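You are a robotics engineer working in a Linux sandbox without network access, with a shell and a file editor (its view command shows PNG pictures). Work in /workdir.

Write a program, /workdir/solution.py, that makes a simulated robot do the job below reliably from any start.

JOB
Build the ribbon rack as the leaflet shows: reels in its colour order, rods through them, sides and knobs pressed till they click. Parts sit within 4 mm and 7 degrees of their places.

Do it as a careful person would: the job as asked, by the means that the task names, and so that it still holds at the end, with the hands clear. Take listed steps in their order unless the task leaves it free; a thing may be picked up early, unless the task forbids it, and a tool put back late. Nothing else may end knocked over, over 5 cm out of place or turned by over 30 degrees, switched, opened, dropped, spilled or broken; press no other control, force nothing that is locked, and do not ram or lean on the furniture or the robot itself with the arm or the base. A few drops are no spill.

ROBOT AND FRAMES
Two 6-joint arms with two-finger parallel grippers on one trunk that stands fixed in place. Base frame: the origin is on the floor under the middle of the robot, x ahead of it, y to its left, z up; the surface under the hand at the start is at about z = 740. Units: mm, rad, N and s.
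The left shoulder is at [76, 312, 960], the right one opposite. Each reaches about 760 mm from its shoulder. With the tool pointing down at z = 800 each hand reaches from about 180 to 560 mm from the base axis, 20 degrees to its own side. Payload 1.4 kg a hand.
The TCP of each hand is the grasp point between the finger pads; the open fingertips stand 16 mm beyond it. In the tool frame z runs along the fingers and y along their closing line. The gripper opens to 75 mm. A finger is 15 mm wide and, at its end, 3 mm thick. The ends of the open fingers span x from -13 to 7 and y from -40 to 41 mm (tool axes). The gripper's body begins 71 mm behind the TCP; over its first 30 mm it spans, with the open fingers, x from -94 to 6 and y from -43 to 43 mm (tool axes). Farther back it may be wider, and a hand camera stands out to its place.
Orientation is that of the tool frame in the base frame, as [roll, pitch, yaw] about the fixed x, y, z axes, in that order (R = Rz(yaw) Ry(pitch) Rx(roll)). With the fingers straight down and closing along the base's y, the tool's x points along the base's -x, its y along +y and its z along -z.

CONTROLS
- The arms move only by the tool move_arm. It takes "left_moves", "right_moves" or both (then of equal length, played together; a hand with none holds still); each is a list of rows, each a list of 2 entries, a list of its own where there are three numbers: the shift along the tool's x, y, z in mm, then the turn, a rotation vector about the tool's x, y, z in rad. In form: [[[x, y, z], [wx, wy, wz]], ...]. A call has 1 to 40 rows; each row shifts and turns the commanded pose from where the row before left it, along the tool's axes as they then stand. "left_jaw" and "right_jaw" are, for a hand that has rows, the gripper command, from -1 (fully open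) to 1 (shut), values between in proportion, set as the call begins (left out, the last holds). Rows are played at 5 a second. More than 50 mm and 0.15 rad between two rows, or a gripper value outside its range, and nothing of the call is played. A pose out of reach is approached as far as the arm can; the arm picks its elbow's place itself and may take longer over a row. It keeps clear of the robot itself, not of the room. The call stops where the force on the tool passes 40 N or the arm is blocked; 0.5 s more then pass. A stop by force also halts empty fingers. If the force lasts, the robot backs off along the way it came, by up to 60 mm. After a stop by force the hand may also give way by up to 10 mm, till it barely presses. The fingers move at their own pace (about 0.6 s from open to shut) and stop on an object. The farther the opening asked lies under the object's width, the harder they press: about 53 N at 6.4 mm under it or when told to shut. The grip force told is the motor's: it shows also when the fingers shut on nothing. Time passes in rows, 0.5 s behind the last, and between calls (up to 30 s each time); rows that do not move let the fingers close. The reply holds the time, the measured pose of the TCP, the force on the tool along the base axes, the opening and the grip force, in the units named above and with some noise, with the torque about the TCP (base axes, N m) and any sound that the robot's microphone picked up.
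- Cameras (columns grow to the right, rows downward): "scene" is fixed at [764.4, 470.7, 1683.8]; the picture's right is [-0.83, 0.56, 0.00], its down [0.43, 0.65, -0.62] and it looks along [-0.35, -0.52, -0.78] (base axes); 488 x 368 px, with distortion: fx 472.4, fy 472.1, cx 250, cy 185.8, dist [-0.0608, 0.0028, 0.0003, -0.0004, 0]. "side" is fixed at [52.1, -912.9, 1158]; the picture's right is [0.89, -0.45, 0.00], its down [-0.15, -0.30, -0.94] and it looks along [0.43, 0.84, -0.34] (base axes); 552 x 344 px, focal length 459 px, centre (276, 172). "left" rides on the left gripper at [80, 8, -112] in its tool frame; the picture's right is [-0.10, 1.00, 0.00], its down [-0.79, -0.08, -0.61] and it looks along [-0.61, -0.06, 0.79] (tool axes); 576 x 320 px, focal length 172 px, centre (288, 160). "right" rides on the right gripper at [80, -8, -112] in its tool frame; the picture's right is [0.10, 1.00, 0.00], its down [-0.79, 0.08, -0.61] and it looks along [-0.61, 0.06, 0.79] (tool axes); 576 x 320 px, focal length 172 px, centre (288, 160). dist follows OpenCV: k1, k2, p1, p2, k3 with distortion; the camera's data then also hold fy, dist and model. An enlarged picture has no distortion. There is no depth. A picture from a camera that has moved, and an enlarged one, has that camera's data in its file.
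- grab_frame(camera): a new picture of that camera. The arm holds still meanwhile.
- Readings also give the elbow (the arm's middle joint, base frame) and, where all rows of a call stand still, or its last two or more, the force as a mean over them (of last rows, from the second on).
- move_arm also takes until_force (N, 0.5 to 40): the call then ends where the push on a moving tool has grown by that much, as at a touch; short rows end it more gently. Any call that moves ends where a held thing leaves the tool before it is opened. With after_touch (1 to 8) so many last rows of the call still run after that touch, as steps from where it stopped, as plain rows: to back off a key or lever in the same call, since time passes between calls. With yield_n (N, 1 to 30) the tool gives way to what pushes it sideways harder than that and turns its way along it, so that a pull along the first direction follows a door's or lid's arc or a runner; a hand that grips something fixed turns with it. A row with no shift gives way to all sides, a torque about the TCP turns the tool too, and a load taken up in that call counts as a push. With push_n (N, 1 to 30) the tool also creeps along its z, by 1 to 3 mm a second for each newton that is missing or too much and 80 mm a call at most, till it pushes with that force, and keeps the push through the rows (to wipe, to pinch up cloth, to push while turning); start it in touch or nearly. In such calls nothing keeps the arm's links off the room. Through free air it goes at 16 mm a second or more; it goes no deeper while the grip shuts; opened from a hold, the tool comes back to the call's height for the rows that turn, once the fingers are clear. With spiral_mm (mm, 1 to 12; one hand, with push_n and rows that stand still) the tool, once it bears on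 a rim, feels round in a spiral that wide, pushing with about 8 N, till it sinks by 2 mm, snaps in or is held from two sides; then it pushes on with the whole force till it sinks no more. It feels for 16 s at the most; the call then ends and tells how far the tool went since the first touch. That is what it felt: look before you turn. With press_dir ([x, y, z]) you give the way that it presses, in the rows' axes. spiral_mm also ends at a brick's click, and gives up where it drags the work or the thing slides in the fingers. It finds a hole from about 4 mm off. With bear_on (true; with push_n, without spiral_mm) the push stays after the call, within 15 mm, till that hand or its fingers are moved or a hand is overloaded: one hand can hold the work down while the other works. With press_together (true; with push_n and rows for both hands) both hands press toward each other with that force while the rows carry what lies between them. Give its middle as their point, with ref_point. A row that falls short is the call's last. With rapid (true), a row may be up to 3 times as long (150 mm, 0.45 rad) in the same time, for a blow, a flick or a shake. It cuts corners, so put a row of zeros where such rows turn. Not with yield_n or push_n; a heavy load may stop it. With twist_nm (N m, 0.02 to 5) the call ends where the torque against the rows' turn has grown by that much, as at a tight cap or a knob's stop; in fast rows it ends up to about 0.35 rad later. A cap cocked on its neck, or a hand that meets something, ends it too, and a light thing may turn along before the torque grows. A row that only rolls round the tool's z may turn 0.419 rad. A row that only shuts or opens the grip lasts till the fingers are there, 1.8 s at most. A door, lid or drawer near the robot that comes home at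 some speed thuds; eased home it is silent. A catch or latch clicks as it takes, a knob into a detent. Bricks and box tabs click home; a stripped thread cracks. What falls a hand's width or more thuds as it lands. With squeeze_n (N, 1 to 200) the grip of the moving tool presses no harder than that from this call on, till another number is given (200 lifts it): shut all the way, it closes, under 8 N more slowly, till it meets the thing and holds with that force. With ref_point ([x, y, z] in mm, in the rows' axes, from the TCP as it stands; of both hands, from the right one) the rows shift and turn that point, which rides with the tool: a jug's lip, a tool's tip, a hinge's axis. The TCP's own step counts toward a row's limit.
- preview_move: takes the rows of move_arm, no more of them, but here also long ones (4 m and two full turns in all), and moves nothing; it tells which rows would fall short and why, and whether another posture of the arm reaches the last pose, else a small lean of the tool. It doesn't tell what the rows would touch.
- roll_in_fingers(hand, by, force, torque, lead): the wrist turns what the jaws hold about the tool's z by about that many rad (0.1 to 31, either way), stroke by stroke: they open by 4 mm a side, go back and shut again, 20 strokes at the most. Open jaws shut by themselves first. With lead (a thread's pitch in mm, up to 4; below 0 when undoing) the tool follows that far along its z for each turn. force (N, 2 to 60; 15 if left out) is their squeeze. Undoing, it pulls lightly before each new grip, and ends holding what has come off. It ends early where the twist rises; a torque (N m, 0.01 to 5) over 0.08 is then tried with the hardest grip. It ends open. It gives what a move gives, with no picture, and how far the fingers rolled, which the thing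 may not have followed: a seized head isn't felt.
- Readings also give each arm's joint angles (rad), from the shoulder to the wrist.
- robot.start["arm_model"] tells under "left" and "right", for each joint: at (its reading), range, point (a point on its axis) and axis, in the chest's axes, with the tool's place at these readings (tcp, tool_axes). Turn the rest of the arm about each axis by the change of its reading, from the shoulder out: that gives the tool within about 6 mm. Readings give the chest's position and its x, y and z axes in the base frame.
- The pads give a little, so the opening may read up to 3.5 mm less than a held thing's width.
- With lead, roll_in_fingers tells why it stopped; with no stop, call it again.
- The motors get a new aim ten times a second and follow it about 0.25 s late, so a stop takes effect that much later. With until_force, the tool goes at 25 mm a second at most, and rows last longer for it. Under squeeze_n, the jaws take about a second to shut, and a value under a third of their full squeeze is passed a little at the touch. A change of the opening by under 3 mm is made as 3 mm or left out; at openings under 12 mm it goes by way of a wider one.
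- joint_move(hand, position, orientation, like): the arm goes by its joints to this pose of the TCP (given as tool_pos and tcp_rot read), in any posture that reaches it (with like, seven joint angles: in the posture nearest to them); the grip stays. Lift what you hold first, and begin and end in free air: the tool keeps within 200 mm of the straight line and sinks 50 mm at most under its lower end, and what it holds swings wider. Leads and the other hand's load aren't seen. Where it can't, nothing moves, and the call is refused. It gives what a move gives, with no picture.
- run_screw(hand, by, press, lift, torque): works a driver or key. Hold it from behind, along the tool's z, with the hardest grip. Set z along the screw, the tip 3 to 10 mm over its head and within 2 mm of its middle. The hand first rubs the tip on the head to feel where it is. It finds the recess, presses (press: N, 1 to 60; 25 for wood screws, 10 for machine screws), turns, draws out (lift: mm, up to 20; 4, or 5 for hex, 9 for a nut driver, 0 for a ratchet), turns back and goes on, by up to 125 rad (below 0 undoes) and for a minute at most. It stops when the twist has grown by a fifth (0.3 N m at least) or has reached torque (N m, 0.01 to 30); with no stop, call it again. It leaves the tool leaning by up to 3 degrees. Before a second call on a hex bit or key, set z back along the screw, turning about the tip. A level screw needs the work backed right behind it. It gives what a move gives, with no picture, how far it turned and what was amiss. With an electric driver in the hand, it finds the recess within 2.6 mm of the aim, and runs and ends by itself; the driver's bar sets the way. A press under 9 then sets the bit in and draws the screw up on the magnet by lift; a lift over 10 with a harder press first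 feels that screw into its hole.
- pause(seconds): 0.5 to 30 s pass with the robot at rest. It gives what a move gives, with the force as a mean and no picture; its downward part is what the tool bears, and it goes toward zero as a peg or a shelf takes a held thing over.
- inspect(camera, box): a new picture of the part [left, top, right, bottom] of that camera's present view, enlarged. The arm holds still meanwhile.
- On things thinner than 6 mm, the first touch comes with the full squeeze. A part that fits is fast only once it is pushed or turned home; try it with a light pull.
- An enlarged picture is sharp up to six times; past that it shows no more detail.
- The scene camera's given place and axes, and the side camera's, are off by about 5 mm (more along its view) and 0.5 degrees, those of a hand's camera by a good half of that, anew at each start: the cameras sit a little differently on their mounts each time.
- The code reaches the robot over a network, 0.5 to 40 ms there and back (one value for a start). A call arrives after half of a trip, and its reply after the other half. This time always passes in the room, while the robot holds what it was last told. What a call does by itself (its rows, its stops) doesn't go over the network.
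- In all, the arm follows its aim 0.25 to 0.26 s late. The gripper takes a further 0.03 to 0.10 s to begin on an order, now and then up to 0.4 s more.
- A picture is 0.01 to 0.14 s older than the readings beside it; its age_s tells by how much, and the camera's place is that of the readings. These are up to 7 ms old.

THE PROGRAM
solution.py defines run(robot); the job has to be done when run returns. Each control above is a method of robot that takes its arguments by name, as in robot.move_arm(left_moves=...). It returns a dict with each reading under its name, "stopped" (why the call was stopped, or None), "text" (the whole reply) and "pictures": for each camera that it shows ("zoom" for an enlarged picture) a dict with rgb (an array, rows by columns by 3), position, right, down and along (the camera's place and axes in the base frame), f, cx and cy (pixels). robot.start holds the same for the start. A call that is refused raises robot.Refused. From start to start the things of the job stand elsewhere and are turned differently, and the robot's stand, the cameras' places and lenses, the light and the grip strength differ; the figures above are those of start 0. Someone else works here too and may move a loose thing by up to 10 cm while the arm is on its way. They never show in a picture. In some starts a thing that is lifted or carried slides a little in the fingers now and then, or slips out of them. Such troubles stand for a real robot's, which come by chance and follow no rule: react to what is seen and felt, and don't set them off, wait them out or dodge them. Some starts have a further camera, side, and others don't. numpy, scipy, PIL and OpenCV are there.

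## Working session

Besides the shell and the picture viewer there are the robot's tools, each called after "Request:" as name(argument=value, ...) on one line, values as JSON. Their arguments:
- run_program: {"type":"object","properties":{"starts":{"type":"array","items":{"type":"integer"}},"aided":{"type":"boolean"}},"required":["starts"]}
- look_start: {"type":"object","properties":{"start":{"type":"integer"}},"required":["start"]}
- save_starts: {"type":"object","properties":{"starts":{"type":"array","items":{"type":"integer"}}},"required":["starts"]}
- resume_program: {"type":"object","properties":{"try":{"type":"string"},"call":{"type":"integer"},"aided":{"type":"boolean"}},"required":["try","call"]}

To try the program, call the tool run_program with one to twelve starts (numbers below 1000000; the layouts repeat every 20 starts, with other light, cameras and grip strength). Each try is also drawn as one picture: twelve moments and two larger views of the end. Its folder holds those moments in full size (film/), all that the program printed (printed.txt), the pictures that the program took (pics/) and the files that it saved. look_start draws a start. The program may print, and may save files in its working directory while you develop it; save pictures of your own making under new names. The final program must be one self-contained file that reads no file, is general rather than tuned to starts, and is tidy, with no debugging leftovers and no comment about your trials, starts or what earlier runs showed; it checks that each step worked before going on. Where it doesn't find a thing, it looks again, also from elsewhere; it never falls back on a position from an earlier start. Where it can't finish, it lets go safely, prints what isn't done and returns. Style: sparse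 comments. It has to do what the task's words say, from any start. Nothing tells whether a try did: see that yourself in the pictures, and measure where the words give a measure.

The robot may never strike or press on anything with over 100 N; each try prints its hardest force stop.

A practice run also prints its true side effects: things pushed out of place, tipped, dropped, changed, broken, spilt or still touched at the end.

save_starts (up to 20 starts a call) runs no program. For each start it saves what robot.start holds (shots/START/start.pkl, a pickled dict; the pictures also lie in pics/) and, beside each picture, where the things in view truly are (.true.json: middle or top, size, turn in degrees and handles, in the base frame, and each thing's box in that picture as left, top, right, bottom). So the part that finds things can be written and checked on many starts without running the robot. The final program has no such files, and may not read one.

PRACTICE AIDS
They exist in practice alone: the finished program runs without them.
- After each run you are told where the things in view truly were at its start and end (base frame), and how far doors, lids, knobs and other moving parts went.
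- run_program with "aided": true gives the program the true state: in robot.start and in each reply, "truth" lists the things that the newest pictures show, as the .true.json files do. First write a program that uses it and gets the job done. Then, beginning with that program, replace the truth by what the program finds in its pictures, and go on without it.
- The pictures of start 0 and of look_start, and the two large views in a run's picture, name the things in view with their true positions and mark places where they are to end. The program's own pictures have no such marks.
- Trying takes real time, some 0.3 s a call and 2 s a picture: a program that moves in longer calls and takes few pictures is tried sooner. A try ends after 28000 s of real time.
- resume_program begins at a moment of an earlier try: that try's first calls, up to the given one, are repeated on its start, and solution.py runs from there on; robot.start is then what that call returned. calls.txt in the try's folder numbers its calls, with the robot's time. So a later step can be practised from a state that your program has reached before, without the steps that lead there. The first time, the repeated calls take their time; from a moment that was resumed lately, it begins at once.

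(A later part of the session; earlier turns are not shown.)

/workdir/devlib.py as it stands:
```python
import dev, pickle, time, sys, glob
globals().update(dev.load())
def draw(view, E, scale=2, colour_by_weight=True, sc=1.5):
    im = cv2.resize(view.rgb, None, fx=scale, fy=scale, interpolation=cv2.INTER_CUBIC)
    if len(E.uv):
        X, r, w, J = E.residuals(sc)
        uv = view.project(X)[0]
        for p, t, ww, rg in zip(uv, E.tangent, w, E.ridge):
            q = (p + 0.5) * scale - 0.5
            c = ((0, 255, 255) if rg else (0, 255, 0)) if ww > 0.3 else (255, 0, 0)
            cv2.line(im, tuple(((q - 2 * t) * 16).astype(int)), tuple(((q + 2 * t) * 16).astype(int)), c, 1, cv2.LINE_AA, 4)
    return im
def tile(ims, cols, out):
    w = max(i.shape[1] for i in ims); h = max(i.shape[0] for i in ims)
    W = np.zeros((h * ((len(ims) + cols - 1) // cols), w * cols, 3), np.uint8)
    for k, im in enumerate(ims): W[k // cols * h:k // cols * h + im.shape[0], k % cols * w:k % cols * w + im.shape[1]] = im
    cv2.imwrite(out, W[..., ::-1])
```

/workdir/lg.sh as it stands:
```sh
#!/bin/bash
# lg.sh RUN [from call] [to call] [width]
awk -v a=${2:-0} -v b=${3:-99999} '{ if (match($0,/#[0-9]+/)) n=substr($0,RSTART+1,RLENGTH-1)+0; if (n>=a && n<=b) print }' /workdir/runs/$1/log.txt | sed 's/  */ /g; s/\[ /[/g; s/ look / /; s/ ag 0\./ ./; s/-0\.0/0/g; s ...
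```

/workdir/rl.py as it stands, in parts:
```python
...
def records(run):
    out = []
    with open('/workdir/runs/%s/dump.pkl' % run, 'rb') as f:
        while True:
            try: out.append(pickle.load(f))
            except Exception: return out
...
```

```bash
cd /workdir && ./lg.sh 029_start62 470 610 200 | grep -v "^ *glide"
```

```text
 #470 r p140 .72 d1.6 b0.75 | 0.52 [31.8 151.7 38.4] r [-7.7 -82.3] slip 0.6
 #472 r p141 .70 d1.4 b0.70 | 0.56 [33.2 152.2 20.5] r [0.8 89.2] slip 0.3
 settle x1 miss [1.1 -0.2 0.5] [0.1 -0.1 -0.2]
 #475 r p142 .65 d0.9 b0.70 | 0.63 [37 152.8 11.3] r [0.1 -89.9] slip 0.3
 #478 r p143 .73 d1.2 b0.79 | 0.83 [37.9 152 10.7] r [-0.1 89.9]
 #478 t837 pick right knob right cost 7.3 w22 z[0.7 0 -0.7] rest None
 #481 r p144 .69 d1.5 b0.75 | 0.87 [37.9 152.4 10.6] r [0.2 -89.4]
 #483 r p145 .56 d1 b0.73 | 0.79 [39.9 152.4 10.1] r [0.1 -89.6]
 #486 r p146 .59 d0.7 b0.79 | 0.82 [40.5 153.5 10] r [-0.4 89.3] slip -0.2 err [-1.8 -0.7 0.9]
 #488 l p147 .84 d0.9 b0.86
 #488 t850 set_knob right
 #490 r p148 .67 d1.6 b0.84 | 0.73 [-47.1 -122.5 66.9] r [0.5 0.1] slip 0 err [0.4 -2.1 -0.9]
 #492 r p149 .64 d0.7 b0.84 | 0.25 [-43.2 -107.6 45.4] r [-0.6 0.4] slip 0.1
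 #495 l p150 .54 d0.9 b0.63
 #497 l p151 .55 d0.4 b0.50
 #500 r p152 .68 d0.4 b0.80 | 0.37 [-44.7 -105.2 43.9] r [-0.8 0.6] slip 0
 settle x3 miss [0 0.3 -0.4] [0 -0.1 0]
 #504 r p153 .70 d0.7 b0.90 | 0.29 [-44.4 -97.8 45.2] r [-0.2 0.1] slip -0.1
 #506 r p154 .59 d1.3 b0.76 | 0.56 [-44.8 -88.8 46] r [-0.3 -0.1] slip 0 err [0.2 0.8 -2]
 #507 t893 press
 push right F [-2.7 -9.1 0.8] at [-40.7 -89.4 55.6] left F [-1.2 12.1 -2.4] at [-44.4 85.1 54.6]
 push right F [1.8 -14.6 -0.8] at [-40.4 -88.4 55.9] left F [-2.4 16.7 -3.7] at [-43.8 84.2 55.6]
 push right F [2.7 -19.3 0.6] at [-40.5 -87.2 56.1] left F [-0.7 21.7 -4.2] at [-43.7 83.1 56.4]
 #511 move_arm stops so far: 1|stopped in row 3 (left hand): the arm was blocked (hand on something outside); the commanded pose is now the measured one
 #512 joint_move stops so far: 1
 #513 joint_move stops so far: 1
 push right F [0.1 -0.7 -0.6] at [-41.4 -88.9 55.3] left F [0.4 0.8 0.4] at [-45.6 85.3 53.9]
 #514 move_arm stops so far: 1
 #515 r p155 .72 d0.9 b0.88 | 0.52 [-44 -100.4 45.2] r [-0.8 0.4] slip 0.3
 #516 move_arm stops so far: 1
 #517 move_arm stops so far: 1
 #518 move_arm stops so far: 1
 settle x3 miss [0.3 -1 0.2] [-0.2 0.2 0]
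 #519 r p156 .75 d0.5 b0.90 | 0.53 [-44.3 -98 45.6] r [-0.5 -0.1] slip 0.1
 #520 move_arm stops so far: 1
 #521 r p157 .66 d0.9 b0.76 | 0.61 [-44.9 -88 45.8] r [-0.1 -0.4] slip 0 err [0.4 1.1 -1.8]
 #522 move_arm stops so far: 1
 #522 t916 press
 #523 move_arm stops so far: 1
 push right F [1.8 -9.1 -1.4] at [-41.4 -89.8 55.7] left F [-0.9 8.7 -2.5] at [-45.1 84.7 54.6]
 #524 move_arm stops so far: 1
 push right F [1.8 -16.5 -0.1] at [-41.2 -88.5 56] left F [-2.1 14.7 -4.7] at [-44.5 84 55.4]
 #525 move_arm stops so far: 1
 push right F [4 -22.1 -0.7] at [-41.1 -87.5 56.3] left F [-2.8 20.1 -4.1] at [-44.1 83.1 56.4]
 #526 move_arm stops so far: 2|stopped in row 3 (left hand): the arm was blocked (hand on something outside); the commanded pose is now the measured one
 #527 joint_move stops so far: 2
 #528 joint_move stops so far: 2
 push right F [1 -1.3 -0.4] at [-41.5 -89.1 55.3] left F [0.4 -0.5 0.8] at [-45.9 85.3 53.9]
 #529 move_arm stops so far: 2
 #530 r p158 .77 d1 b0.92 | 0.64 [-44.2 -100.9 45] r [-0.5 0.2] slip 0.5
 #531 move_arm stops so far: 2
 settle x1 miss [-0.2 0.2 0.4] [-0.2 0.1 0]
 #532 r p159 .79 d0.5 b0.92 | 0.70 [-45 -97.3 45.8] r [-0.4 0] slip 0.3 err [0.4 1.4 -1.8]
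 #533 move_arm stops so far: 2
 #534 r p160 .75 d0.6 b0.81 | 0.70 [-44.9 -87.9 45.6] r [-0.1 -0.3] slip 0.1 err [0.4 1.8 -1.6]
 #535 move_arm stops so far: 2
 #535 t936 press
 #536 move_arm stops so far: 2
 push right F [0.7 -9.4 -0.6] at [-41.3 -90 55.4] left F [-1.4 9.5 -2.7] at [-45.6 84.9 54.3]
 #537 move_arm stops so far: 2
 push right F [1.9 -14.4 -0.6] at [-41.3 -89 55.6] left F [-1.6 14.7 -4.6] at [-44.8 83.9 55.4]
 #538 move_arm stops so far: 2
 push right F [4.1 -19.7 -0.1] at [-41.1 -88 55.9] left F [0.3 19.6 -4.8] at [-44.3 83.1 56.5]
 #539 move_arm stops so far: 3|stopped in row 3 (left hand): the arm was blocked (hand on something outside); the commanded pose is now the measured one
 #540 joint_move stops so far: 3
 #541 joint_move stops so far: 3
 push right F [0.6 -1.1 0.1] at [-41.9 -89.3 55.1] left F [0.4 0.8 0.2] at [-46.1 85.3 54]
 #542 move_arm stops so far: 3
 SNAG the right knob does not click
#542 t945 recover
 #543 pause stops so far: 3
 #544 joint_move stops so far: 3
 #545 joint_move stops so far: 3
 #546 move_arm stops so far: 3
 #547 move_arm stops so far: 3
 #548 move_arm stops so far: 3
#548 t954 install right knob
 #550 l p161 .70 d0.6 b0.79
 #550 t954 set_knob right
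 #551 move_arm stops so far: 3
 #552 r p162 .65 d1 b0.89 | 0.73 [-46.5 -119.5 64.2] r [0.8 -0.1] slip 0 err [1.7 -1.4 -0.2]
 #553 move_arm stops so far: 3
 #554 r p163 .63 d1.4 b0.87 | 0.14 [-44.8 -106.3 45.4] r [-0.3 0.1] slip 0.5
 #555 move_arm stops so far: 3
 #556 move_arm stops so far: 3
 #557 l p164 .56 d1.5 b0.77
 #558 move_arm stops so far: 3
 #559 l p165 .57 d1.4 b0.55
 #560 move_arm stops so far: 3
 #561 move_arm stops so far: 3
 #562 r p166 .69 d0.3 b0.94 | 0.24 [-45.4 -104.9 44.2] r [-1 0.2] slip 0.3
 #563 move_arm stops so far: 3
 settle x1 miss [0.1 -0.4 0] [0 0 -0.1]
 #564 r p167 .72 d0.6 b0.94 | 0.24 [-44.7 -98.3 45.6] r [-0.3 -0.1] slip 0.1
 #565 move_arm stops so far: 3
 #566 r p168 .74 d1 b0.86 | 0.59 [-44.4 -88.9 45.1] r [-0.4 -0.2] slip 0
 #567 move_arm stops so far: 3
 #567 t977 press
 #568 move_arm stops so far: 3
 push right F [2.1 -8.8 -1.4] at [-40.9 -91.4 55] left F [-1.8 9.5 -2.4] at [-43.8 86.3 54.3]
 #569 move_arm heard: snap|stops so far: 3
 push right F [1.8 -14.3 -0.1] at [-40.7 -89.4 55.5] left F [0.3 15.4 -4.5] at [-44.1 85.3 55]
 #570 move_arm stops so far: 3
 push right F [-2.1 0.1 0.2] at [-41.1 -90.1 55.1] left F [2 -0.7 -1.3] at [-45 86.4 53.7]
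 #571 move_arm stops so far: 3
 push right F [-0.1 -1.2 0.6] at [-41.3 -90.4 55] left F [1.6 -1.4 -0.4] at [-45.1 86.4 53.6]
 #572 move_arm stops so far: 3
 #573 move_arm stops so far: 3
 #574 move_arm stops so far: 3
 #575 move_arm stops so far: 3
#575 t988 install left knob
 #576 t988 pick left knob right cost 9.4 w22 z[0 0.3 -1] rest [70 191.2]
 #577 move_arm stops so far: 3
 #578 move_arm stops so far: 3
 #579 move_arm stops so far: 3
 #580 r p169 .76 d1.5 b0.60 | 0.74 [35.1 200.1 10.8] r [0 0.5]
 #581 move_arm stops so far: 3
 #582 r p170 .74 d0.9 b0.60 | 0.65 [35.2 200 10.8] r [0.1 -0.1]
 #583 move_arm stops so far: 3
 #584 move_arm stops so far: 3
 settle x1 miss [-0.1 0.2 0.6] [0.2 -0.1 0.1]
 #585 move_arm stops so far: 3
 #586 r p171 .72 d0.7 b0.60 | 0.56 [34.9 201 9.8] r [0 -0.6] slip 0.2
 #587 move_arm stops so far: 3
 #587 t1019 put_down right
 #588 move_arm stops so far: 3
 #589 r p172 .75 d0.9 b0.76 | 0.60 [69.6 193.1 40] r [0.4 -89.3] slip 0
 #590 move_arm stops so far: 3
 #591 r p173 .75 d0.5 b0.86 | 0.63 [70.7 191.6 21.6] r [-0.2 89.8] slip -0.2
 #592 move_arm stops so far: 3
 #593 r p174 .73 d0.3 b0.77 | 0.57 [70.4 191.1 9] r [0.1 -89.9] slip -0.1 err [-0.6 -0.6 1.9]
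 #594 move_arm stops so far: 3
 #595 move_arm stops so far: 3
 #596 r p175 .76 d1.2 b0.73 | 0.76 [69 192 10.7] r [0.5 -89.5]
 #596 t1033 pick left knob right cost 5.7 w22 z[0.7 0 -0.7] rest None
 #597 move_arm stops so far: 3
 #598 move_arm stops so far: 3
 #599 r p176 .70 d2.1 b0.81 | 0.92 [69.4 192.2 10.5] r [0 -90]
 #600 move_arm stops so far: 3
 #601 r p177 .65 d0.6 b0.83 | 0.86 [70.8 192.2 10.3] r [0.3 89.7]
 #602 move_arm stops so far: 3
 settle x1 miss [1 -0.1 -0.7] [0 -0.1 -0.4]
 #603 move_arm stops so far: 3
 #604 move_arm stops so far: 3
 #605 move_arm stops so far: 3
 #606 move_arm stops so far: 3
 settle x3 miss [-0.6 0.9 -0.3] [-0.2 0 0.2]
 #607 move_arm stops so far: 3
 #608 r p178 .59 d0.6 b0.85 | 0.87 [69.2 195.4 10.1] r [0 89.6] slip -0.2
 #609 move_arm stops so far: 3
 #610 l p179 .83 d0.8 b0.86
 #610 t1054 set_knob right
```

```bash
cd /workdir && ./lg.sh 029_start59 548 690 200 | grep -v "^ *glide"
```

```text
 #548 l p161 .52 d0.8 b0.52 | base [0.6 -0.6 0] r [0 0 0.9]
 #551 r p162 .67 d0.6 b0.66 | 0.57 [-45.9 -104.6 43] r [-0.6 0.9] slip 0 | base [-0.7 -0.8 0] r [0 0 1.2]
 settle x6 miss [-2.1 -0.2 -0.7] [0.2 0.4 0.1]
 #558 r p163 .67 d0.1 b0.78 | 0.17 [-46.7 -98 44.5] r [-0.2 1.6] slip 0
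 #560 r p164 .71 d1.1 b0.91 | 0.29 [-42.8 -87.9 47.8] r [-0.5 1.3] slip 0
 #561 t1019 press
 push right F [-0.1 -7.8 -0.9] at [-43.8 -90.6 58.7] left F [-0.3 8.5 -2.1] at [-45.7 86.5 52.4]
 push right F [2.9 -13.6 -1.3] at [-44.3 -88.8 59.1] left F [-2.6 15.1 -2.5] at [-45.7 85.3 53.1]
 #564 move_arm heard: snap
 push right F [0.4 -18.4 -1.9] at [-44.4 -86.9 59.6] left F [-2 18.9 -4.4] at [-45.6 83.8 54]
 push right F [5.7 -2.8 -1.1] at [-44.2 -89 58] left F [-1.9 2.6 0.5] at [-47 84.9 52.7]
 push right F [2.5 -1.6 -0.6] at [-44.1 -89.3 58] left F [0.1 0.3 -0.1] at [-46.2 85.7 52.5]
#570 t1031 install left knob
 #571 t1031 pick left knob left cost 8.5 w22 z[0 -0.3 -1] rest [-90 152.9]
 #575 l p165 .69 d0.7 b0.55 | 0.84 [34.7 199.4 10.8] r [0 -0.9]
 #577 l p166 .64 d0.6 b0.36 | 0.70 [35.1 199.4 10.8] r [0 -0.1]
 settle x1 miss [-0.3 0.2 -0.1] [-0.2 0 -0.1]
 #581 l p167 .65 d0.4 b0.41 | 0.59 [39.6 198.3 10.4] r [1.1 0.5] slip 1
 #582 t1056 put_down left
 #584 l p168 .67 d1.3 b0.64 | 0.74 [-89.7 155.4 40.1] r [-0.8 -44.7] slip -1.1 | base [0.7 -0.2 0] r [0 0 0.7]
 #586 l p169 .67 d0.4 b0.56 | 0.78 [-90.5 156.4 21.2] r [-1.2 -44.8] slip -0.8 | base [1.3 -1.3 0] r [0 0 0.5]
 #588 l p170 .67 d0.5 b0.54 | 0.78 [-90.7 155 10] r [-0.8 -44.8] slip -0.7
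 #591 l p171 .73 d1.4 b0.55 | 0.92 [-90.6 153.3 10.7] r [-0.8 -45.5]
 #591 t1067 pick left knob right cost 4.6 w22 z[0.5 0.5 -0.7] rest None
 #596 r p172 .74 d1.9 b0.58 | 0.84 [-89.4 153.1 10.6] r [-1 -45.7]
 #598 r p173 .66 d0.7 b0.70 | 0.76 [-89.5 154.5 10.5] r [-0.5 -45.7]
 settle x2 miss [0.2 0.5 0.4] [-0.1 -0.1 0.1]
 #603 r p174 .66 d1 b0.80 | 0.83 [-89 156.2 10.4] r [0.1 -45.8] slip -0.6
 #605 l p175 .84 d0.8 b0.88
 #605 t1099 set_knob right
 #607 r p176 .77 d1.8 b0.89 | 0.68 [40.9 -120.2 67.6] r [0.8 0.2] slip 0 err [0.9 -2.2 0.4]
 #609 r p177 .78 d0.3 b0.67 | 0.60 [43.8 -106.3 43.4] r [-0.2 0.1] slip 0.1 err [0.5 -1.9 0.6]
 #612 l p178 .62 d0.7 b0.57
 #614 l p179 .57 d0.5 b0.60 | base [0.5 -1.7 0.1] r [0 0 0.3]
 #617 r p180 .79 d0.2 b0.84 | 0.67 [42.2 -102.3 40.8] r [-0.2 0.2] slip 0 err [0.3 -2 0.2] | base [0.6 -2.8 0.1] r [0 0 0.2]
 settle x6 miss [1.9 -0.3 1] [-0.2 -0.3 0.1]
 #624 r p181 .85 d0.4 b0.90 | 0.78 [47.1 -95.8 46.1] r [-0.2 0.3] slip 0 err [0.7 -2.1 -0.1] | base [0.9 -4 0.1] r [0 0 -0.1]
 #626 r p182 .82 d0.5 b0.82 | 0.78 [48 -86 48.8] r [0.1 0.1] slip 0 err [0.9 -2 0.2]
 #627 t1145 press
 push right F [3.8 -9.1 -0.7] at [47.7 -100.1 56.5] left F [-7.8 10.1 -1.3] at [46.1 84.5 55.2]
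 push right F [-1.5 -15.1 -0.7] at [47.3 -98.1 57.2] left F [-5.3 15.9 -2.2] at [45.8 82.7 56.3]
 push right F [-3 -18.3 -1.5] at [47 -96.1 57.6] left F [-8.9 20.7 -2.8] at [45.5 81.2 57]
 push right F [2 -22.1 -0.4] at [46.8 -94.9 57.9] left F [-2.2 22.9 -3.6] at [45.4 79.8 57.7]
 push right F [2.2 -25.7 -0.8] at [46.5 -93.4 58.4] left F [-1 25.8 -3.5] at [45.4 78.4 58.4]
 push right F [-3.4 -25.9 -0.4] at [44.6 -78.8 64.8] left F [-3.1 29.7 -3.9] at [45.3 76.3 59.3]
 push right F [-2 -2.7 -0.3] at [46 -84.3 63.5] left F [2.8 1 -0.7] at [45.2 82.5 56.1]
 push right F [2.9 -1.8 0] at [46.3 -85.3 63.4] left F [4.1 -1 -0.2] at [45.9 83.6 56]
 TRUTH left knob off by [1.9 -7.2 0.5] at [46.5 -112 45] yaw -73 tilt 26
 #637 r p183 .80 d1.1 b0.92 | 0.14 [44.6 -100.1 45.4] r [0 0.2] slip -0.1 err [0.9 -7.4 -0.5]
 settle x6 miss [0.9 0 1.8] [-0.2 -0.3 0]
 #644 r p184 .80 d0.7 b0.93 | 0.12 [45 -96.8 46.8] r [-0.2 -0.1] slip 0 err [0.5 -7.6 0.1]
 #646 r p185 .80 d0.5 b0.92 | 0.14 [45.6 -86.2 44.7] r [0.2 -0.4] slip -0.1 err [0.9 -8.1 0.2]
 #647 t1177 press
 push right F [1 -9 -1.4] at [46.2 -97.1 53.9] left F [-3.7 9.1 -1.1] at [45.8 83.6 55.9]
 push right F [-1.6 -15.3 -1.1] at [45.7 -95 54.2] left F [-3.7 15.3 -2.4] at [45.6 81.9 56.8]
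 push right F [-3.4 -18.4 -0.9] at [45.4 -92.9 54.6] left F [-4.4 18.6 -1.9] at [45.6 80.3 57.6]
 push right F [-0.4 -22.1 -1] at [45.2 -91.7 55.2] left F [-0.4 21.9 -2.3] at [45.8 78.9 58.5]
 push right F [-0.1 -25.1 -0.9] at [44.9 -90.3 55.4] left F [-2.7 26.6 -4.2] at [45.9 77.5 59.6]
 push right F [-3.9 -26.6 -2.1] at [44.7 -89.4 55.6] left F [-1.3 27.7 -2.2] at [45.9 76.4 60.3]
 push right F [7.4 -2 -0.4] at [46 -95.6 54.2] left F [-2.6 3.8 0.7] at [45.4 82.1 57.3]
 push right F [4.5 -1.6 -0.3] at [46.1 -96.5 54] left F [-1.7 1 0.4] at [45.9 83.1 57]
 #657 r p186 .79 d1.1 b0.93 | 0.11 [43.3 -99.6 44.3] r [-0.1 0] slip 0 err [1.1 -7.9 -0.4]
 settle x2 miss [-0.2 1.1 0.2] [0 0.1 0.1]
 #660 r p187 .79 d0.8 b0.91 | 0.11 [44 -96 45.3] r [0 0] slip -0.1 err [0.4 -7.4 -0.3]
 #662 r p188 .79 d0.6 b0.91 | 0.11 [46.1 -88.5 46.5] r [0 -0.4] slip 0 err [0.4 -7.7 -0.5]
 #663 t1200 press
 push right F [-0.5 -9.3 -1.5] at [46.6 -97.2 54.2] left F [-4.8 9.9 -1] at [46.4 82.7 57.5]
 push right F [-1.3 -13.8 -1.8] at [46.1 -95.1 54.6] left F [-7 16.3 -2.2] at [46.6 81.3 58.5]
 push right F [-2.2 -18.5 -2.9] at [45.8 -93.3 54.9] left F [-6.1 20.7 -3.3] at [46.3 79.9 59.1]
 push right F [-2.3 -21.6 -2] at [45.4 -91.7 55.2] left F [-7.3 23.2 -4.2] at [46.1 78.4 59.7]
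 push right F [-0.3 -25.4 -2.9] at [45.1 -90.3 55.4] left F [-3.2 25.7 -3.5] at [46.2 77.2 60.2]
 push right F [-2.3 -27.4 -2] at [44.8 -89.4 55.6] left F [-0.9 27.9 -5.2] at [46.4 75.9 60.9]
 push right F [5 -2.9 -0.3] at [46.1 -95.9 54.1] left F [3.1 2.2 -0.6] at [45.8 82.2 57.4]
 push right F [3.4 -1.9 -0.8] at [46.3 -96.8 53.9] left F [0.3 -0.1 -0.1] at [46.2 83.1 57.2]
 SNAG the left knob does not click
#672 t1212 recover
#678 t1221 install left knob
 #680 l p189 .60 d1.3 b0.71
 #680 t1221 set_knob right
 #682 r p190 .75 d1.6 b0.84 | 0.31 [42.6 -122.9 61.3] r [0.2 0.1] slip 0 err [0.9 -6.4 -0.3]
 #682 t1223 find_in_hand right
 refit 0.00 [45 -126.4 61.3] [0.3 0] 2 views
 refit 0.58 [44.8 -130.1 60.4] [-66 1] 2 views
 slid p191 .59 [1.1 -2.7 0.5]
 TRUTH left knob off by [0.9 -2.7 -0.5] at [45.5 -133 60] yaw -74 tilt 24
 #687 r p192 .75 d0.3 b0.90 | 0.58 [42.6 -126.8 60.3] r [-66 1] slip 0 err [0.8 -3 -0.4]
 SNAG the right hand cannot get there
#687 t1223 recover
#690 t1229 install left knob
 #690 t1229 put_down right
```

```bash
cd /workdir && cat t25.py; python3 t25.py 029_start62 490 575 2>&1 | cut -c1-200
```

```text
from rl import *
R = Replay(sys.argv[1])
for n in range(int(sys.argv[2]), int(sys.argv[3])):
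    r = R.calls[n]
    if r[2] in ('inspect', 'grab_frame'):
        print(n, r[3]['camera'][0], *['%s %s y%s t%s' % (k[-4:], *t) for k in ('rod', 'rod knob', 'rack side') for t in R.truth(n, k) if -130 < t[0][1] < 30 and t[0][0] < 20])
490 r rod [-44.5   4.0  44.0] y-180.0 t90 knob [ -46.5 -125.0   66.0] y176.0 t90 side [  0.5 -62.0  53.0] y-90.0 t0
492 r rod [-44.5   4.0  44.0] y-180.0 t90 knob [ -42.5 -109.0   45.0] y-174.0 t90 side [  0.5 -62.0  53.0] y-90.0 t0
495 l rod [-44.5   4.0  44.0] y-180.0 t90 knob [ -43.5 -107.0   43.0] y-175.0 t90 side [  0.5 -62.0  53.0] y-90.0 t0
497 l rod [-44.5   4.0  44.0] y-180.0 t90 knob [ -44.5 -107.0   43.0] y-175.0 t90 side [  0.5 -62.0  53.0] y-90.0 t0
500 r rod [-44.5   3.0  45.0] y180.0 t90 knob [ -44.5 -107.0   43.0] y-176.0 t90 side [  0.5 -62.0  53.0] y-90.0 t0
504 r rod [-43.5   2.0  45.0] y-180.0 t90 knob [-44.5 -99.0  44.0] y172.0 t91 side [  0.5 -62.0  53.0] y-90.0 t0
506 r rod [-43.5   2.0  45.0] y-180.0 t90 knob [-45.5 -88.0  44.0] y172.0 t91 side [  0.5 -62.0  53.0] y-90.0 t0
515 r rod [-43.5   2.0  44.0] y-180.0 t90 knob [ -44.5 -100.0   44.0] y179.0 t90 side [  0.5 -62.0  53.0] y-90.0 t0
519 r rod [-43.5   2.0  44.0] y-180.0 t90 knob [-44.5 -98.0  44.0] y170.0 t91 side [  0.5 -62.0  53.0] y-90.0 t0
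521 r rod [-43.5   2.0  44.0] y-180.0 t90 knob [-45.5 -87.0  44.0] y164.0 t91 side [  0.5 -62.0  53.0] y-90.0 t0
530 r rod [-44.5   2.0  44.0] y-180.0 t90 knob [ -44.5 -100.0   44.0] y-180.0 t90 side [  0.5 -62.0  53.0] y-90.0 t0
532 r rod [-44.5   2.0  44.0] y-180.0 t90 knob [-45.5 -96.0  44.0] y174.0 t90 side [  0.5 -62.0  53.0] y-90.0 t0
534 r rod [-44.5   2.0  44.0] y-180.0 t90 knob [-45.5 -86.0  44.0] y168.0 t91 side [  0.5 -62.0  53.0] y-90.0 t0
549 s rod [-44.5   2.0  44.0] y-180.0 t90 knob [ -43.5 -126.0   68.0] y-177.0 t90 side [  0.5 -62.0  53.0] y-90.0 t0
550 l rod [-44.5   2.0  44.0] y-180.0 t90 knob [ -44.5 -126.0   68.0] y-177.0 t90 side [  0.5 -62.0  53.0] y-90.0 t0
552 r rod [-44.5   2.0  44.0] y-180.0 t90 knob [ -45.5 -121.0   64.0] y-176.0 t90 side [  0.5 -62.0  53.0] y-90.0 t0
554 r rod [-44.5   2.0  44.0] y-180.0 t90 knob [ -44.5 -107.0   44.0] y-171.0 t89 side [  0.5 -62.0  53.0] y-90.0 t0
557 l rod [-44.5   2.0  44.0] y-180.0 t90 knob [ -44.5 -106.0   43.0] y-170.0 t89 side [  0.5 -62.0  53.0] y-90.0 t0
559 l rod [-44.5   2.0  44.0] y-180.0 t90 knob [ -45.5 -106.0   43.0] y-170.0 t89 side [  0.5 -62.0  53.0] y-90.0 t0
562 r rod [-43.5   1.0  44.0] y-180.0 t90 knob [ -45.5 -105.0   43.0] y-171.0 t89 side [  0.5 -62.0  53.0] y-90.0 t0
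564 r rod [-43.5   1.0  45.0] y-180.0 t90 knob [-44.5 -98.0  44.0] y177.0 t90 side [  0.5 -62.0  53.0] y-90.0 t0
566 r rod [-43.5   0.0  44.0] y-180.0 t90 knob [-44.5 -88.0  44.0] y174.0 t90 side [  0.5 -62.0  53.0] y-90.0 t0
```

```bash
cd /workdir && for d in runs/029_*; do echo "== $d"; awk '/set_knob/{k=1} /install/{k=0} k&&/push|snap|blocked/' $d/log.txt | sed 's/  */ /g; s/\[ /[/g' | awk '/snap/{getline; print "SNAP", $0; next} /blocked/{print "BLOCKED"}' | cut -c1-170; done
```

```text
== runs/029_start49
SNAP  push right F [-1.1 -19.3 -0.1] at [-40.2 -88.2 54.4] left F [0.8 21.3 -3.5] at [-45.4 85.0 55.1]
SNAP  push right F [-1.2 -12.9 -0.3] at [47.1 -89.9 54.1] left F [-4.0 17.3 -2.0] at [45.6 83.9 55.9]
== runs/029_start51
SNAP  push right F [-1.4 -14.9 -0.2] at [-44.3 -87.0 55.4] left F [-2.8 16.6 -3.2] at [-43.2 87.0 54.0]
SNAP  push right F [1.2 -12.4 -1.1] at [44.8 -85.5 55.6] left F [-2.3 15.5 -1.9] at [46.3 88.2 52.4]
== runs/029_start53
SNAP  push right F [0.6 -13.5 -1.0] at [-44.0 -88.4 57.4] left F [-2.3 15.0 -3.0] at [-44.8 86.9 54.0]
SNAP  push right F [-2.3 -14.4 -2.4] at [44.6 -90.9 54.0] left F [3.4 13.4 -3.2] at [45.9 83.5 56.6]
== runs/029_start54
SNAP  push right F [1.5 -17.5 -1.6] at [-40.1 -86.0 55.8] left F [-0.7 20.7 -3.5] at [-43.8 85.8 55.3]
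SNAP  push right F [5.0 -19.6 -0.6] at [46.4 -86.0 56.4] left F [-3.6 20.9 -2.7] at [45.7 82.8 54.9]
== runs/029_start55
SNAP  push right F [1.7 -15.1 -1.5] at [-44.2 -87.0 57.4] left F [-1.4 14.8 -2.9] at [-45.1 85.6 54.0]
SNAP  push right F [0.9 -18.2 -1.5] at [44.1 -83.3 55.2] left F [-2.4 18.9 -1.8] at [45.8 82.3 55.8]
== runs/029_start57
== runs/029_start58
== runs/029_start59
SNAP  push right F [0.4 -18.4 -1.9] at [-44.4 -86.9 59.6] left F [-2.0 18.9 -4.4] at [-45.6 83.8 54.0]
== runs/029_start62
BLOCKED
BLOCKED
BLOCKED
SNAP  push right F [1.8 -14.3 -0.1] at [-40.7 -89.4 55.5] left F [0.3 15.4 -4.5] at [-44.1 85.3 55.0]
SNAP  push right F [4.5 -13.7 -0.9] at [47.0 -87.6 54.6] left F [-1.6 15.4 -2.8] at [45.1 87.3 55.0]
== runs/029_start64
SNAP  push right F [-1.5 -18.4 -1.6] at [-46.1 -84.7 58.3] left F [-0.3 19.2 -2.4] at [-43.5 82.9 55.5]
SNAP  push right F [-0.2 -14.2 -1.9] at [45.0 -86.3 55.7] left F [0.1 12.1 -2.5] at [45.5 84.1 53.9]
== runs/029_start66
SNAP  push right F [-3.3 -17.8 -1.1] at [-42.7 -86.0 56.3] left F [-4.7 19.2 -5.4] at [-43.7 82.1 57.8]
SNAP  push right F [1.7 -13.0 0.1] at [47.2 -86.2 57.7] left F [2.7 14.4 -2.3] at [46.2 82.0 54.5]
== runs/029_start67
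SNAP  push right F [-1.6 -18.8 -3.5] at [-42.8 -85.8 58.8] left F [-1.6 17.3 -4.3] at [-45.2 86.4 54.4]
SNAP  push right F [-2.1 -14.0 -1.7] at [46.1 -85.7 57.9] left F [-2.9 14.9 -2.8] at [44.9 85.2 54.3]
```

```bash
cd /workdir && grep -h -o "stopped in row.*" runs/*/log.txt runs/*/printed.txt 2>/dev/null | sed 's/row [0-9]*/row N/' | cut -c1-150 | sort | uniq -c; grep -l "blocked" runs/*/log.txt runs/*/printed.txt | head -20; for f in $(grep -l "blocked" runs/*/log.txt); do echo $f; grep -B2 "blocked" $f | grep -v "stops so far: [0-9]*$" | sed 's/  */ /g' | cut -c1-150 | head -4; done
```

```text
     42 stopped in row N (left hand): the arm was blocked (hand on something outside); the commanded pose is now the measured one
     15 stopped in row N (left hand): the arm was blocked; the commanded pose is now the measured one
      5 stopped in row N (left hand): the held thing left the tool; the commanded pose is now the measured one
      1 stopped in row N (left hand): the held thing left the tool; the commanded pose is now the measured one', 'the base is not to be found', 'the base is n
      1 stopped in row N (right hand): the force on the tool changed by as much as was asked; the commanded pose now lies on the row's line, as far along as t
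runs/017_start0/log.txt
runs/025_start29/log.txt
runs/025_start31/log.txt
runs/025_start41/log.txt
runs/025_start42/log.txt
runs/026_start29/log.txt
runs/028_start29/log.txt
runs/029_start62/log.txt
runs/017_start0/printed.txt
runs/017_start0/log.txt
F 12 [-2.4 0.1 27.5] at [-4.5 64.9 11.2] [ 0.9 0.8 -0.3]
 aim-q [-12.3 168.5 80.2 21.3 -36.9 -11.2] tau [ -7.7 132.2 71.8 5.3 -3.1 -1.0] K [62.6 78.5 89.5 25.0 8.5 8.7]
#249 move_arm stops so far: 1|stopped in row 3 (left hand): the arm was blocked; the commanded pose is now the measured one
--
runs/025_start29/log.txt
 push right F [ 4.2 -19.9 -1.6] at [-40.7 -85.7 56.2] left F [-5.3 21.6 4.8] at [-45.8 81.0 56.5]
 push right F [ 4.5 -25.2 -2.6] at [-40.6 -84.5 56.6] left F [-5.8 29.0 4.2] at [-45.7 79.2 57.7]
 #600 move_arm stops so far: 1|stopped in row 3 (left hand): the arm was blocked (hand on something outside); the commanded pose is now the measured o
--
runs/025_start31/log.txt
 push right F [ -5.9 -12.2 0.0] at [ 47.9 -90.8 50.2] left F [-6.7 25.5 2.1] at [48.3 78.1 58.7]
 push right F [ -3.1 -19.6 0.3] at [ 48.8 -90.1 50.1] left F [-5.8 30.8 2.7] at [48.4 76.6 59.5]
 #608 move_arm stops so far: 1|stopped in row 3 (left hand): the arm was blocked (hand on something outside); the commanded pose is now the measured o
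--
runs/025_start41/log.txt
 #806 t1196 press
 push right F [-4.8 -2.2 2.0] at [-41.3 -93.9 54.0] left F [-1.8 12.7 2.8] at [-41.9 80.1 57.6]
 #808 move_arm stops so far: 1|stopped in row 3 (left hand): the arm was blocked (hand on something outside); the commanded pose is now the measured o
--
runs/025_start42/log.txt
 push right F [ 4.0 -24.2 -5.8] at [-43.0 -89.2 54.5] left F [-4.3 27.2 2.5] at [-44.7 79.0 58.6]
 push right F [ 2.0 -25.9 -3.9] at [-43.5 -88.1 54.4] left F [-5.5 34.2 1.8] at [-44.5 77.8 59.5]
 #652 move_arm stops so far: 1|stopped in row 3 (left hand): the arm was blocked (hand on something outside); the commanded pose is now the measured o
runs/026_start29/log.txt
18 t 1044.2 right F [ 3.4 -22.4 -2.6] at [-40.4 -84.9 56.4] off [ 66.0 -8.7 24.0 69.0 -295.3 6.5] left F [-5.6 25.7 3.2] at [-45.5 80.3 57.1] off [ 56
21 t 1045.1 right F [ 3.0 -25.3 -3.0] at [-40.4 -84.6 56.6] off [ 75.1 -7.0 26.7 82.1 -338.9 6.2] left F [-4.1 26.2 3.8] at [-45.8 79.3 57.6] off [ 64
#604 move_arm stops so far: 1|stopped in row 1 (left hand): the arm was blocked (hand on something outside); the commanded pose is now the measured on
SNAG a move was cut short: stopped in row 1 (left hand): the arm was blocked (hand on something outside); the commanded pose is now the measured one
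runs/028_start29/log.txt
24 t 1060.4 right F [ 3.2 -26.3 -0.0] at [-39.8 -87.7 55.0] off [ 72.9 -14.6 31.6 85.2 -363.6 10.5] left F [-5.0 30.8 2.7] at [-47.0 81.4 59.1] off [ 
27 t 1061.1 right F [ 4.5 -30.0 -0.0] at [-39.8 -87.3 55.2] off [ 81.6 -12.9 34.3 100.5 -406.3 10.6] left F [-4.4 32.7 1.6] at [-46.8 80.6 59.6] off [
#615 move_arm stops so far: 1|stopped in row 1 (left hand): the arm was blocked; the commanded pose is now the measured one
SNAG a move was cut short: stopped in row 1 (left hand): the arm was blocked; the commanded pose is now the measured one
runs/029_start62/log.txt
 push right F [ 1.8 -14.6 -0.8] at [-40.4 -88.4 55.9] left F [-2.4 16.7 -3.7] at [-43.8 84.2 55.6]
 push right F [ 2.7 -19.3 0.6] at [-40.5 -87.2 56.1] left F [-0.7 21.7 -4.2] at [-43.7 83.1 56.4]
 #511 move_arm stops so far: 1|stopped in row 3 (left hand): the arm was blocked (hand on something outside); the commanded pose is now the measured o
--
```

```bash
cd /workdir && cat > x20.py <<'P'
from rl import *
for r in records(sys.argv[1]):
    if r[0] == 'drag' and int(sys.argv[2]) <= r[1] <= int(sys.argv[3]):
        _, call, name, aim, q, heading, run, drag, g = r
        pred = np.where(heading > 0, drag[1], drag[0])
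        print(call, name[0], 'q', np.round(q * 1000), 'head', heading.astype(int), 'run', np.round(run * 1000).astype(int), 'err', np.round(1000 * (aim - q - pred)).astype(int))
P
python3 x20.py 029_start59 551 560; python3 x20.py 029_start59 616 626;  python3 x20.py 029_start59 637 645; grep -h "settle x[456]" runs/029_*/log.txt | sed 's/  */ /g' | wc -l;  grep -h "settle x" runs/029_*/log.txt | awk '{print $2}' | sort | uniq -c
```

```text
552 r q [   33.0   501.0  2018.0   576.0   768.0 -1534.0] head [ 1  1  1 -1  1  1] run [30 12 10 34 12 42] err [ 4  0 -3  8  7  5]
553 r q [   35.0   504.0  2022.0   579.0   771.0 -1534.0] head [ 1  1  1 -1  1  1] run [30  0 10 34 12 42] err [ 2 -3 -8  6  4  5]
554 r q [   41.0   500.0  2014.0   579.0   774.0 -1529.0] head [ 1  1  1 -1  1  1] run [30 12 10 34 12 42] err [-4  1  1  6  1  0]
555 r q [   38.0   501.0  2018.0   576.0   778.0 -1524.0] head [ 1  1  1 -1  1  1] run [30  0 10 34  0 42] err [-2  0 -3  9 -3 -6]
556 r q [   35.0   503.0  2018.0   585.0   778.0 -1532.0] head [ 1  1  1 -1  1  1] run [30  0 10 34 12 42] err [ 2 -2 -3  1 -3  2]
557 r q [   35.0   503.0  2016.0   593.0   771.0 -1536.0] head [ 1  1  1 -1  1  1] run [30 12 10 34 12 42] err [ 2 -2 -2 -7  4  6]
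618 r q [   28.0   783.0  1532.0   788.0   782.0 -1525.0] head [ 1  1  1 -1  1  1] run [23 12 10 28 12 33] err [-2  0 -8  6  1 -3]
619 r q [   24.0   785.0  1531.0   785.0   784.0 -1529.0] head [ 1  1  1 -1  1  1] run [23  0 10 28  0 33] err [ 2 -2 -7  9 -1  1]
620 r q [   28.0   782.0  1530.0   793.0   785.0 -1527.0] head [ 1  1  1 -1  1  1] run [23 12 10 28  0 33] err [-1  1 -6  0 -3 -1]
621 r q [   25.0   781.0  1534.0   787.0   782.0 -1532.0] head [ 1  1  1 -1  1  1] run [23 12 10 28 12 33] err [  1   2 -10   7   1   4]
622 r q [   24.0   787.0  1532.0   796.0   785.0 -1531.0] head [ 1  1  1 -1  1  1] run [23 12 10 28  0 33] err [ 3 -4 -8 -3 -2  3]
623 r q [   27.0   784.0  1517.0   796.0   787.0 -1529.0] head [ 1  1  1 -1  1  1] run [23 12 10 28  0 33] err [ 0 -1  7 -3 -4  2]
638 r q [   22.0   780.0  1528.0   789.0   787.0 -1518.0] head [ 1  1  1 -1  1  1] run [23 12 10 28  0 33] err [ 1  1  1  3 -2 -4]
639 r q [   24.0   783.0  1529.0   791.0   787.0 -1515.0] head [ 1  1  1 -1  1  1] run [23  0 10 28  0 33] err [-1 -3  2 -1 -1 -6]
640 r q [   24.0   780.0  1525.0   792.0   789.0 -1522.0] head [ 1  1  1 -1  1  1] run [23 12 10 28  0 33] err [ 0  0  5 -2 -3  1]
641 r q [   22.0   780.0  1528.0   798.0   780.0 -1524.0] head [ 1  1  1 -1  1  1] run [23  0 10 28 12 33] err [ 1  1  2 -7  5  3]
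642 r q [   24.0   782.0  1525.0   791.0   785.0 -1518.0] head [ 1  1  1 -1  1  1] run [23  0 10 28 12 33] err [-1 -2  6 -1  1 -3]
643 r q [   25.0   775.0  1530.0   789.0   789.0 -1520.0] head [ 1  1  1 -1  1  1] run [23 12 10 28  0 33] err [-1  5  0  1 -3 -1]
28
    116 x1
     57 x2
     58 x3
     20 x4
      1 x5
      7 x6
```

```bash
cd /workdir && ./lg.sh 029_start58 300 470 180 | grep -v "^ *glide\|stops so" | head -120
```

```text
 #300 l p85 .75 d1.5 b0.79 | 0.73 [1.2 60.4 36.6] r [3.5 -6.7 0.3] slip 0.2
 #303 l p86 .75 d0.8 b0.77 | 0.78 [0.2 60.5 34.7] r [3 -6.7 0.1] slip 0.2
 #306 l p87 .76 d0.4 b0.78 | 0.77 [0.2 60.9 34.9] r [2.4 -6.9 0.3] slip 0
 #309 l p88 .76 d0.7 b0.78 | 0.70 [2.1 60.5 34.8] r [3.3 -6.7 0.2] slip 0.1
 #312 l p89 .73 d0.7 b0.82 | 0.56 [2.2 63 50.8] r [2.9 -7 0.4] slip 0.3
 steer x1 miss [-0.1 -0.7 -0.5] [0.1 -0.1 0]
 #316 l p90 .75 d0.8 b0.78 | 0.75 [2.1 60.7 37.6] r [2.9 -7.2 0.4] slip -0.3
 #319 l p91 .77 d0.8 b0.78 | 0.75 [0.6 60.9 34.6] r [2.9 -6.6 0.5] slip 0.1
 #322 l p92 .76 d0.4 b0.79 | 0.73 [0.6 60.8 34.9] r [2.1 -6.8 0.3] slip 0
 #325 l p93 .76 d0.9 b0.79 | 0.73 [2.2 60.5 34.7] r [2.7 -6.6 0.3] slip 0.1
 SNAG the left side does not find its slot
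#325 t583 recover
#329 t590 install left side
 #331 r p94 .85 d0.2 b0.79
 #331 t590 set_side left
 #334 l p95 .74 d1 b0.83 | 0.59 [6 64.1 105.8] r [-0.4 1.1 0.3] slip 1.9
 #337 l p96 .73 d0.7 b0.78 | 0.70 [0.5 64.1 50.6] r [2.9 -7.5 0.1] slip -0.7
 steer x1 miss [-0.1 -0.3 -0.9] [0.2 0.2 0.3]
 #341 l p97 .75 d1.4 b0.79 | 0.74 [0.9 60.7 38.1] r [3.2 -6.3 0.8] slip 0.1
 #344 l p98 .76 d0.7 b0.78 | 0.75 [-0.5 60.7 33.5] r [2.5 -5.8 0.3] slip 0.1
 #347 l p99 .75 d1.2 b0.77 | 0.75 [-0.6 60.8 34.5] r [2.6 -6.6 0.3] slip 0
 #350 l p100 .75 d1 b0.76 | 0.73 [0.5 60.6 34.2] r [3 -6.3 0.4] slip 0.3
 #353 l p101 .74 d0.8 b0.78 | 0.69 [1.7 62.4 51.2] r [2.5 -7.1 0.5] slip 0
 steer x1 miss [0.3 -0.7 0.4] [0.1 0.1 0]
 #357 l p102 .75 d0.4 b0.77 | 0.73 [2.4 60.2 39.1] r [3.9 -6.9 0.4] slip 0
 #360 l p103 .75 d0.4 b0.76 | 0.75 [-0.3 60.3 35.8] r [3.4 -6.6 0.1] slip 0
 #363 l p104 .75 d0.4 b0.75 | 0.77 [1.4 60.9 31.2] r [2.3 -7.1 0.3] slip 0
 #366 l p105 .75 d1.1 b0.86 | 0.69 [0.8 61 19.8] r [0.2 0 0.4] slip -0.1
 #366 t630 press
 push left F [-0.2 -0.1 8.8] at [-1.3 60.7 71.6]
 #368 move_arm heard: snap
 push left F [0.1 -0.5 16.2] at [-1.7 61.5 69.9]
 push left F [0.7 -0.7 1.8] at [-1.7 61.2 70.5]
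 push left F [2.5 -0.9 1.1] at [-1.6 61.1 71]
#372 t639 install right side
 #373 t639 pick right side right cost 1 w12 z[0 0 -1] rest None
 #377 r p106 .73 d1.1 b0.88 | 0.66 [34.8 -374.9 12.5] r [0.1 0 0.2]
 #379 r p107 .74 d1 b0.60 | 0.56 [35.2 -373.7 12.5] r [0.6 -0.1 -0.3]
 #382 r p108 .76 d0.3 b0.60 | 0.57 [34.6 -374.5 12] r [0.3 -0.5 -0.1] slip -0.3
 #384 l p109 .82 d2 b0.81
 #384 t661 set_side right
 #387 r p110 .74 d1.6 b0.63 | 0.74 [-1 -63.5 105.9] r [0.4 0.6 0.4] slip 0.4
 #390 r p111 .76 d1.1 b0.73 | 0.68 [1.9 -66.7 50.1] r [-3.2 -6.9 0.2] slip 0
 steer x1 miss [-0.5 -0.1 -0.2] [-0.2 0 -0.1]
 #394 r p112 .78 d0.9 b0.70 | 0.78 [0.6 -60 39.2] r [-3.1 -6.5 0] slip 0
 #397 r p113 .75 d0.4 b0.68 | 0.62 [0.2 -60.2 34] r [-2.6 -6.6 0.2] slip -0.2
 #400 r p114 .75 d0.5 b0.65 | 0.73 [2.7 -60.8 27.3] r [-2.4 -6.8 0] slip 0.2
 #403 r p115 .78 d0.9 b0.79 | 0.80 [0.4 -60.9 19.5] r [0.4 -0.4 0.1] slip -0.2
 #403 t687 press
 push right F [0.4 1.1 9.6] at [-1.3 -61.7 72.5]
 #405 move_arm heard: snap
 push right F [3.8 2.3 18.7] at [-2 -62.1 71]
 push right F [2.6 2.9 2.7] at [-1.7 -62 71.8]
 push right F [1.2 1.8 0.6] at [-1.6 -61.9 71.9]
#409 t696 install left rod
 #410 t696 pick left rod left cost 5.6 w22 z[0.7 0 -0.7] rest None
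 #414 l p116 .74 d0.9 b0.92 | 0.90 [-32.1 305.1 19] r [0 -89.9]
 #416 l p117 .64 d1.3 b0.86 | 0.64 [-30.4 305 18.9] r [0 -89.9]
 settle x1 miss [-0.6 0.2 -1.6] [0.3 0.5 -0.1]
 #420 l p118 .61 d0.3 b0.77 | 0.61 [-28.6 305.3 18.5] r [0.2 -89.5] slip -0.2 tip [119.4 306.3 18.9]
 #422 r p119 .85 d0.6 b0.83
 #422 t721 set_rod left
 #425 l p120 .74 d1.5 b0.80 | 0.75 [42.5 241.5 64] r [-0.1 0.4] slip 0 tip [43 93.5 64.3]
 #428 l p121 .75 d0.6 b0.69 | 0.68 [46 228 41.8] r [0 0.5] slip -0.1 tip [46.7 80.1 41.7]
 settle x4 miss [-1 -0.8 -1.1] [0.2 0.2 0]
 #434 l p122 .76 d0.3 b0.72 | 0.68 [44.3 219.2 43.9] r [0.2 0.3] slip -0.1 tip [44.5 71.2 43.4]
 #437 l p123 .75 d0.3 b0.69 | 0.72 [43.9 209.4 45.3] r [-0.1 0.4] slip 0 tip [44.6 61.4 45.5]
 #440 l p124 .73 d0.3 b0.85 | 0.77 [44.1 201.1 45.2] r [-0.2 0.2] slip -0.4 tip [44.4 53.1 45.8]
 #443 l p125 .76 d0.2 b0.86 | 0.77 [44.8 178.7 44.7] r [-0.7 0.1] slip -0.5 tip [44.7 30.7 46.6]
 #446 l p126 .77 d1.3 b0.88 | 0.77 [46.1 156.7 46.7] r [0.2 0] slip 0.1 tip [45.8 8.7 46.2]
 #449 l p127 .76 d1 b0.87 | 0.66 [44.1 135 44.1] r [-0.4 0.3] slip -0.7 tip [44.5 -13 45.1]
 #452 l p128 .78 d0.5 b0.84 | 0.61 [45.8 112.5 45.7] r [-0.2 0.2] slip 0 tip [45.8 -35.5 46.2]
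 #455 l p129 .76 d0.3 b0.81 | 0.70 [44.4 95.5 45.7] r [0 0.2] slip 0 tip [44.7 -52.5 45.7]
 #458 l p130 .76 d0.1 b0.75 | 0.78 [44.9 85.8 45.6] r [0 0.2] slip 0 tip [45.1 -62.2 45.6]
 #461 l p131 .75 d0.3 b0.67 | 0.55 [44.7 66.1 44.6] r [0.1 0.4] slip 0 tip [45.4 -81.9 44.3]
#463 t778 install right rod
 #464 t778 pick right rod right cost 9.8 w22 z[0.4 0 -0.9] rest [-15 114.6]
 #468 r p132 .78 d1.2 b0.90 | 0.82 [-31.6 -304.7 19] r [0.1 89.9]
 #470 r p133 .76 d0.3 b0.85 | 0.73 [-31.9 -304.8 18.9] r [-0.2 -89.8]
```

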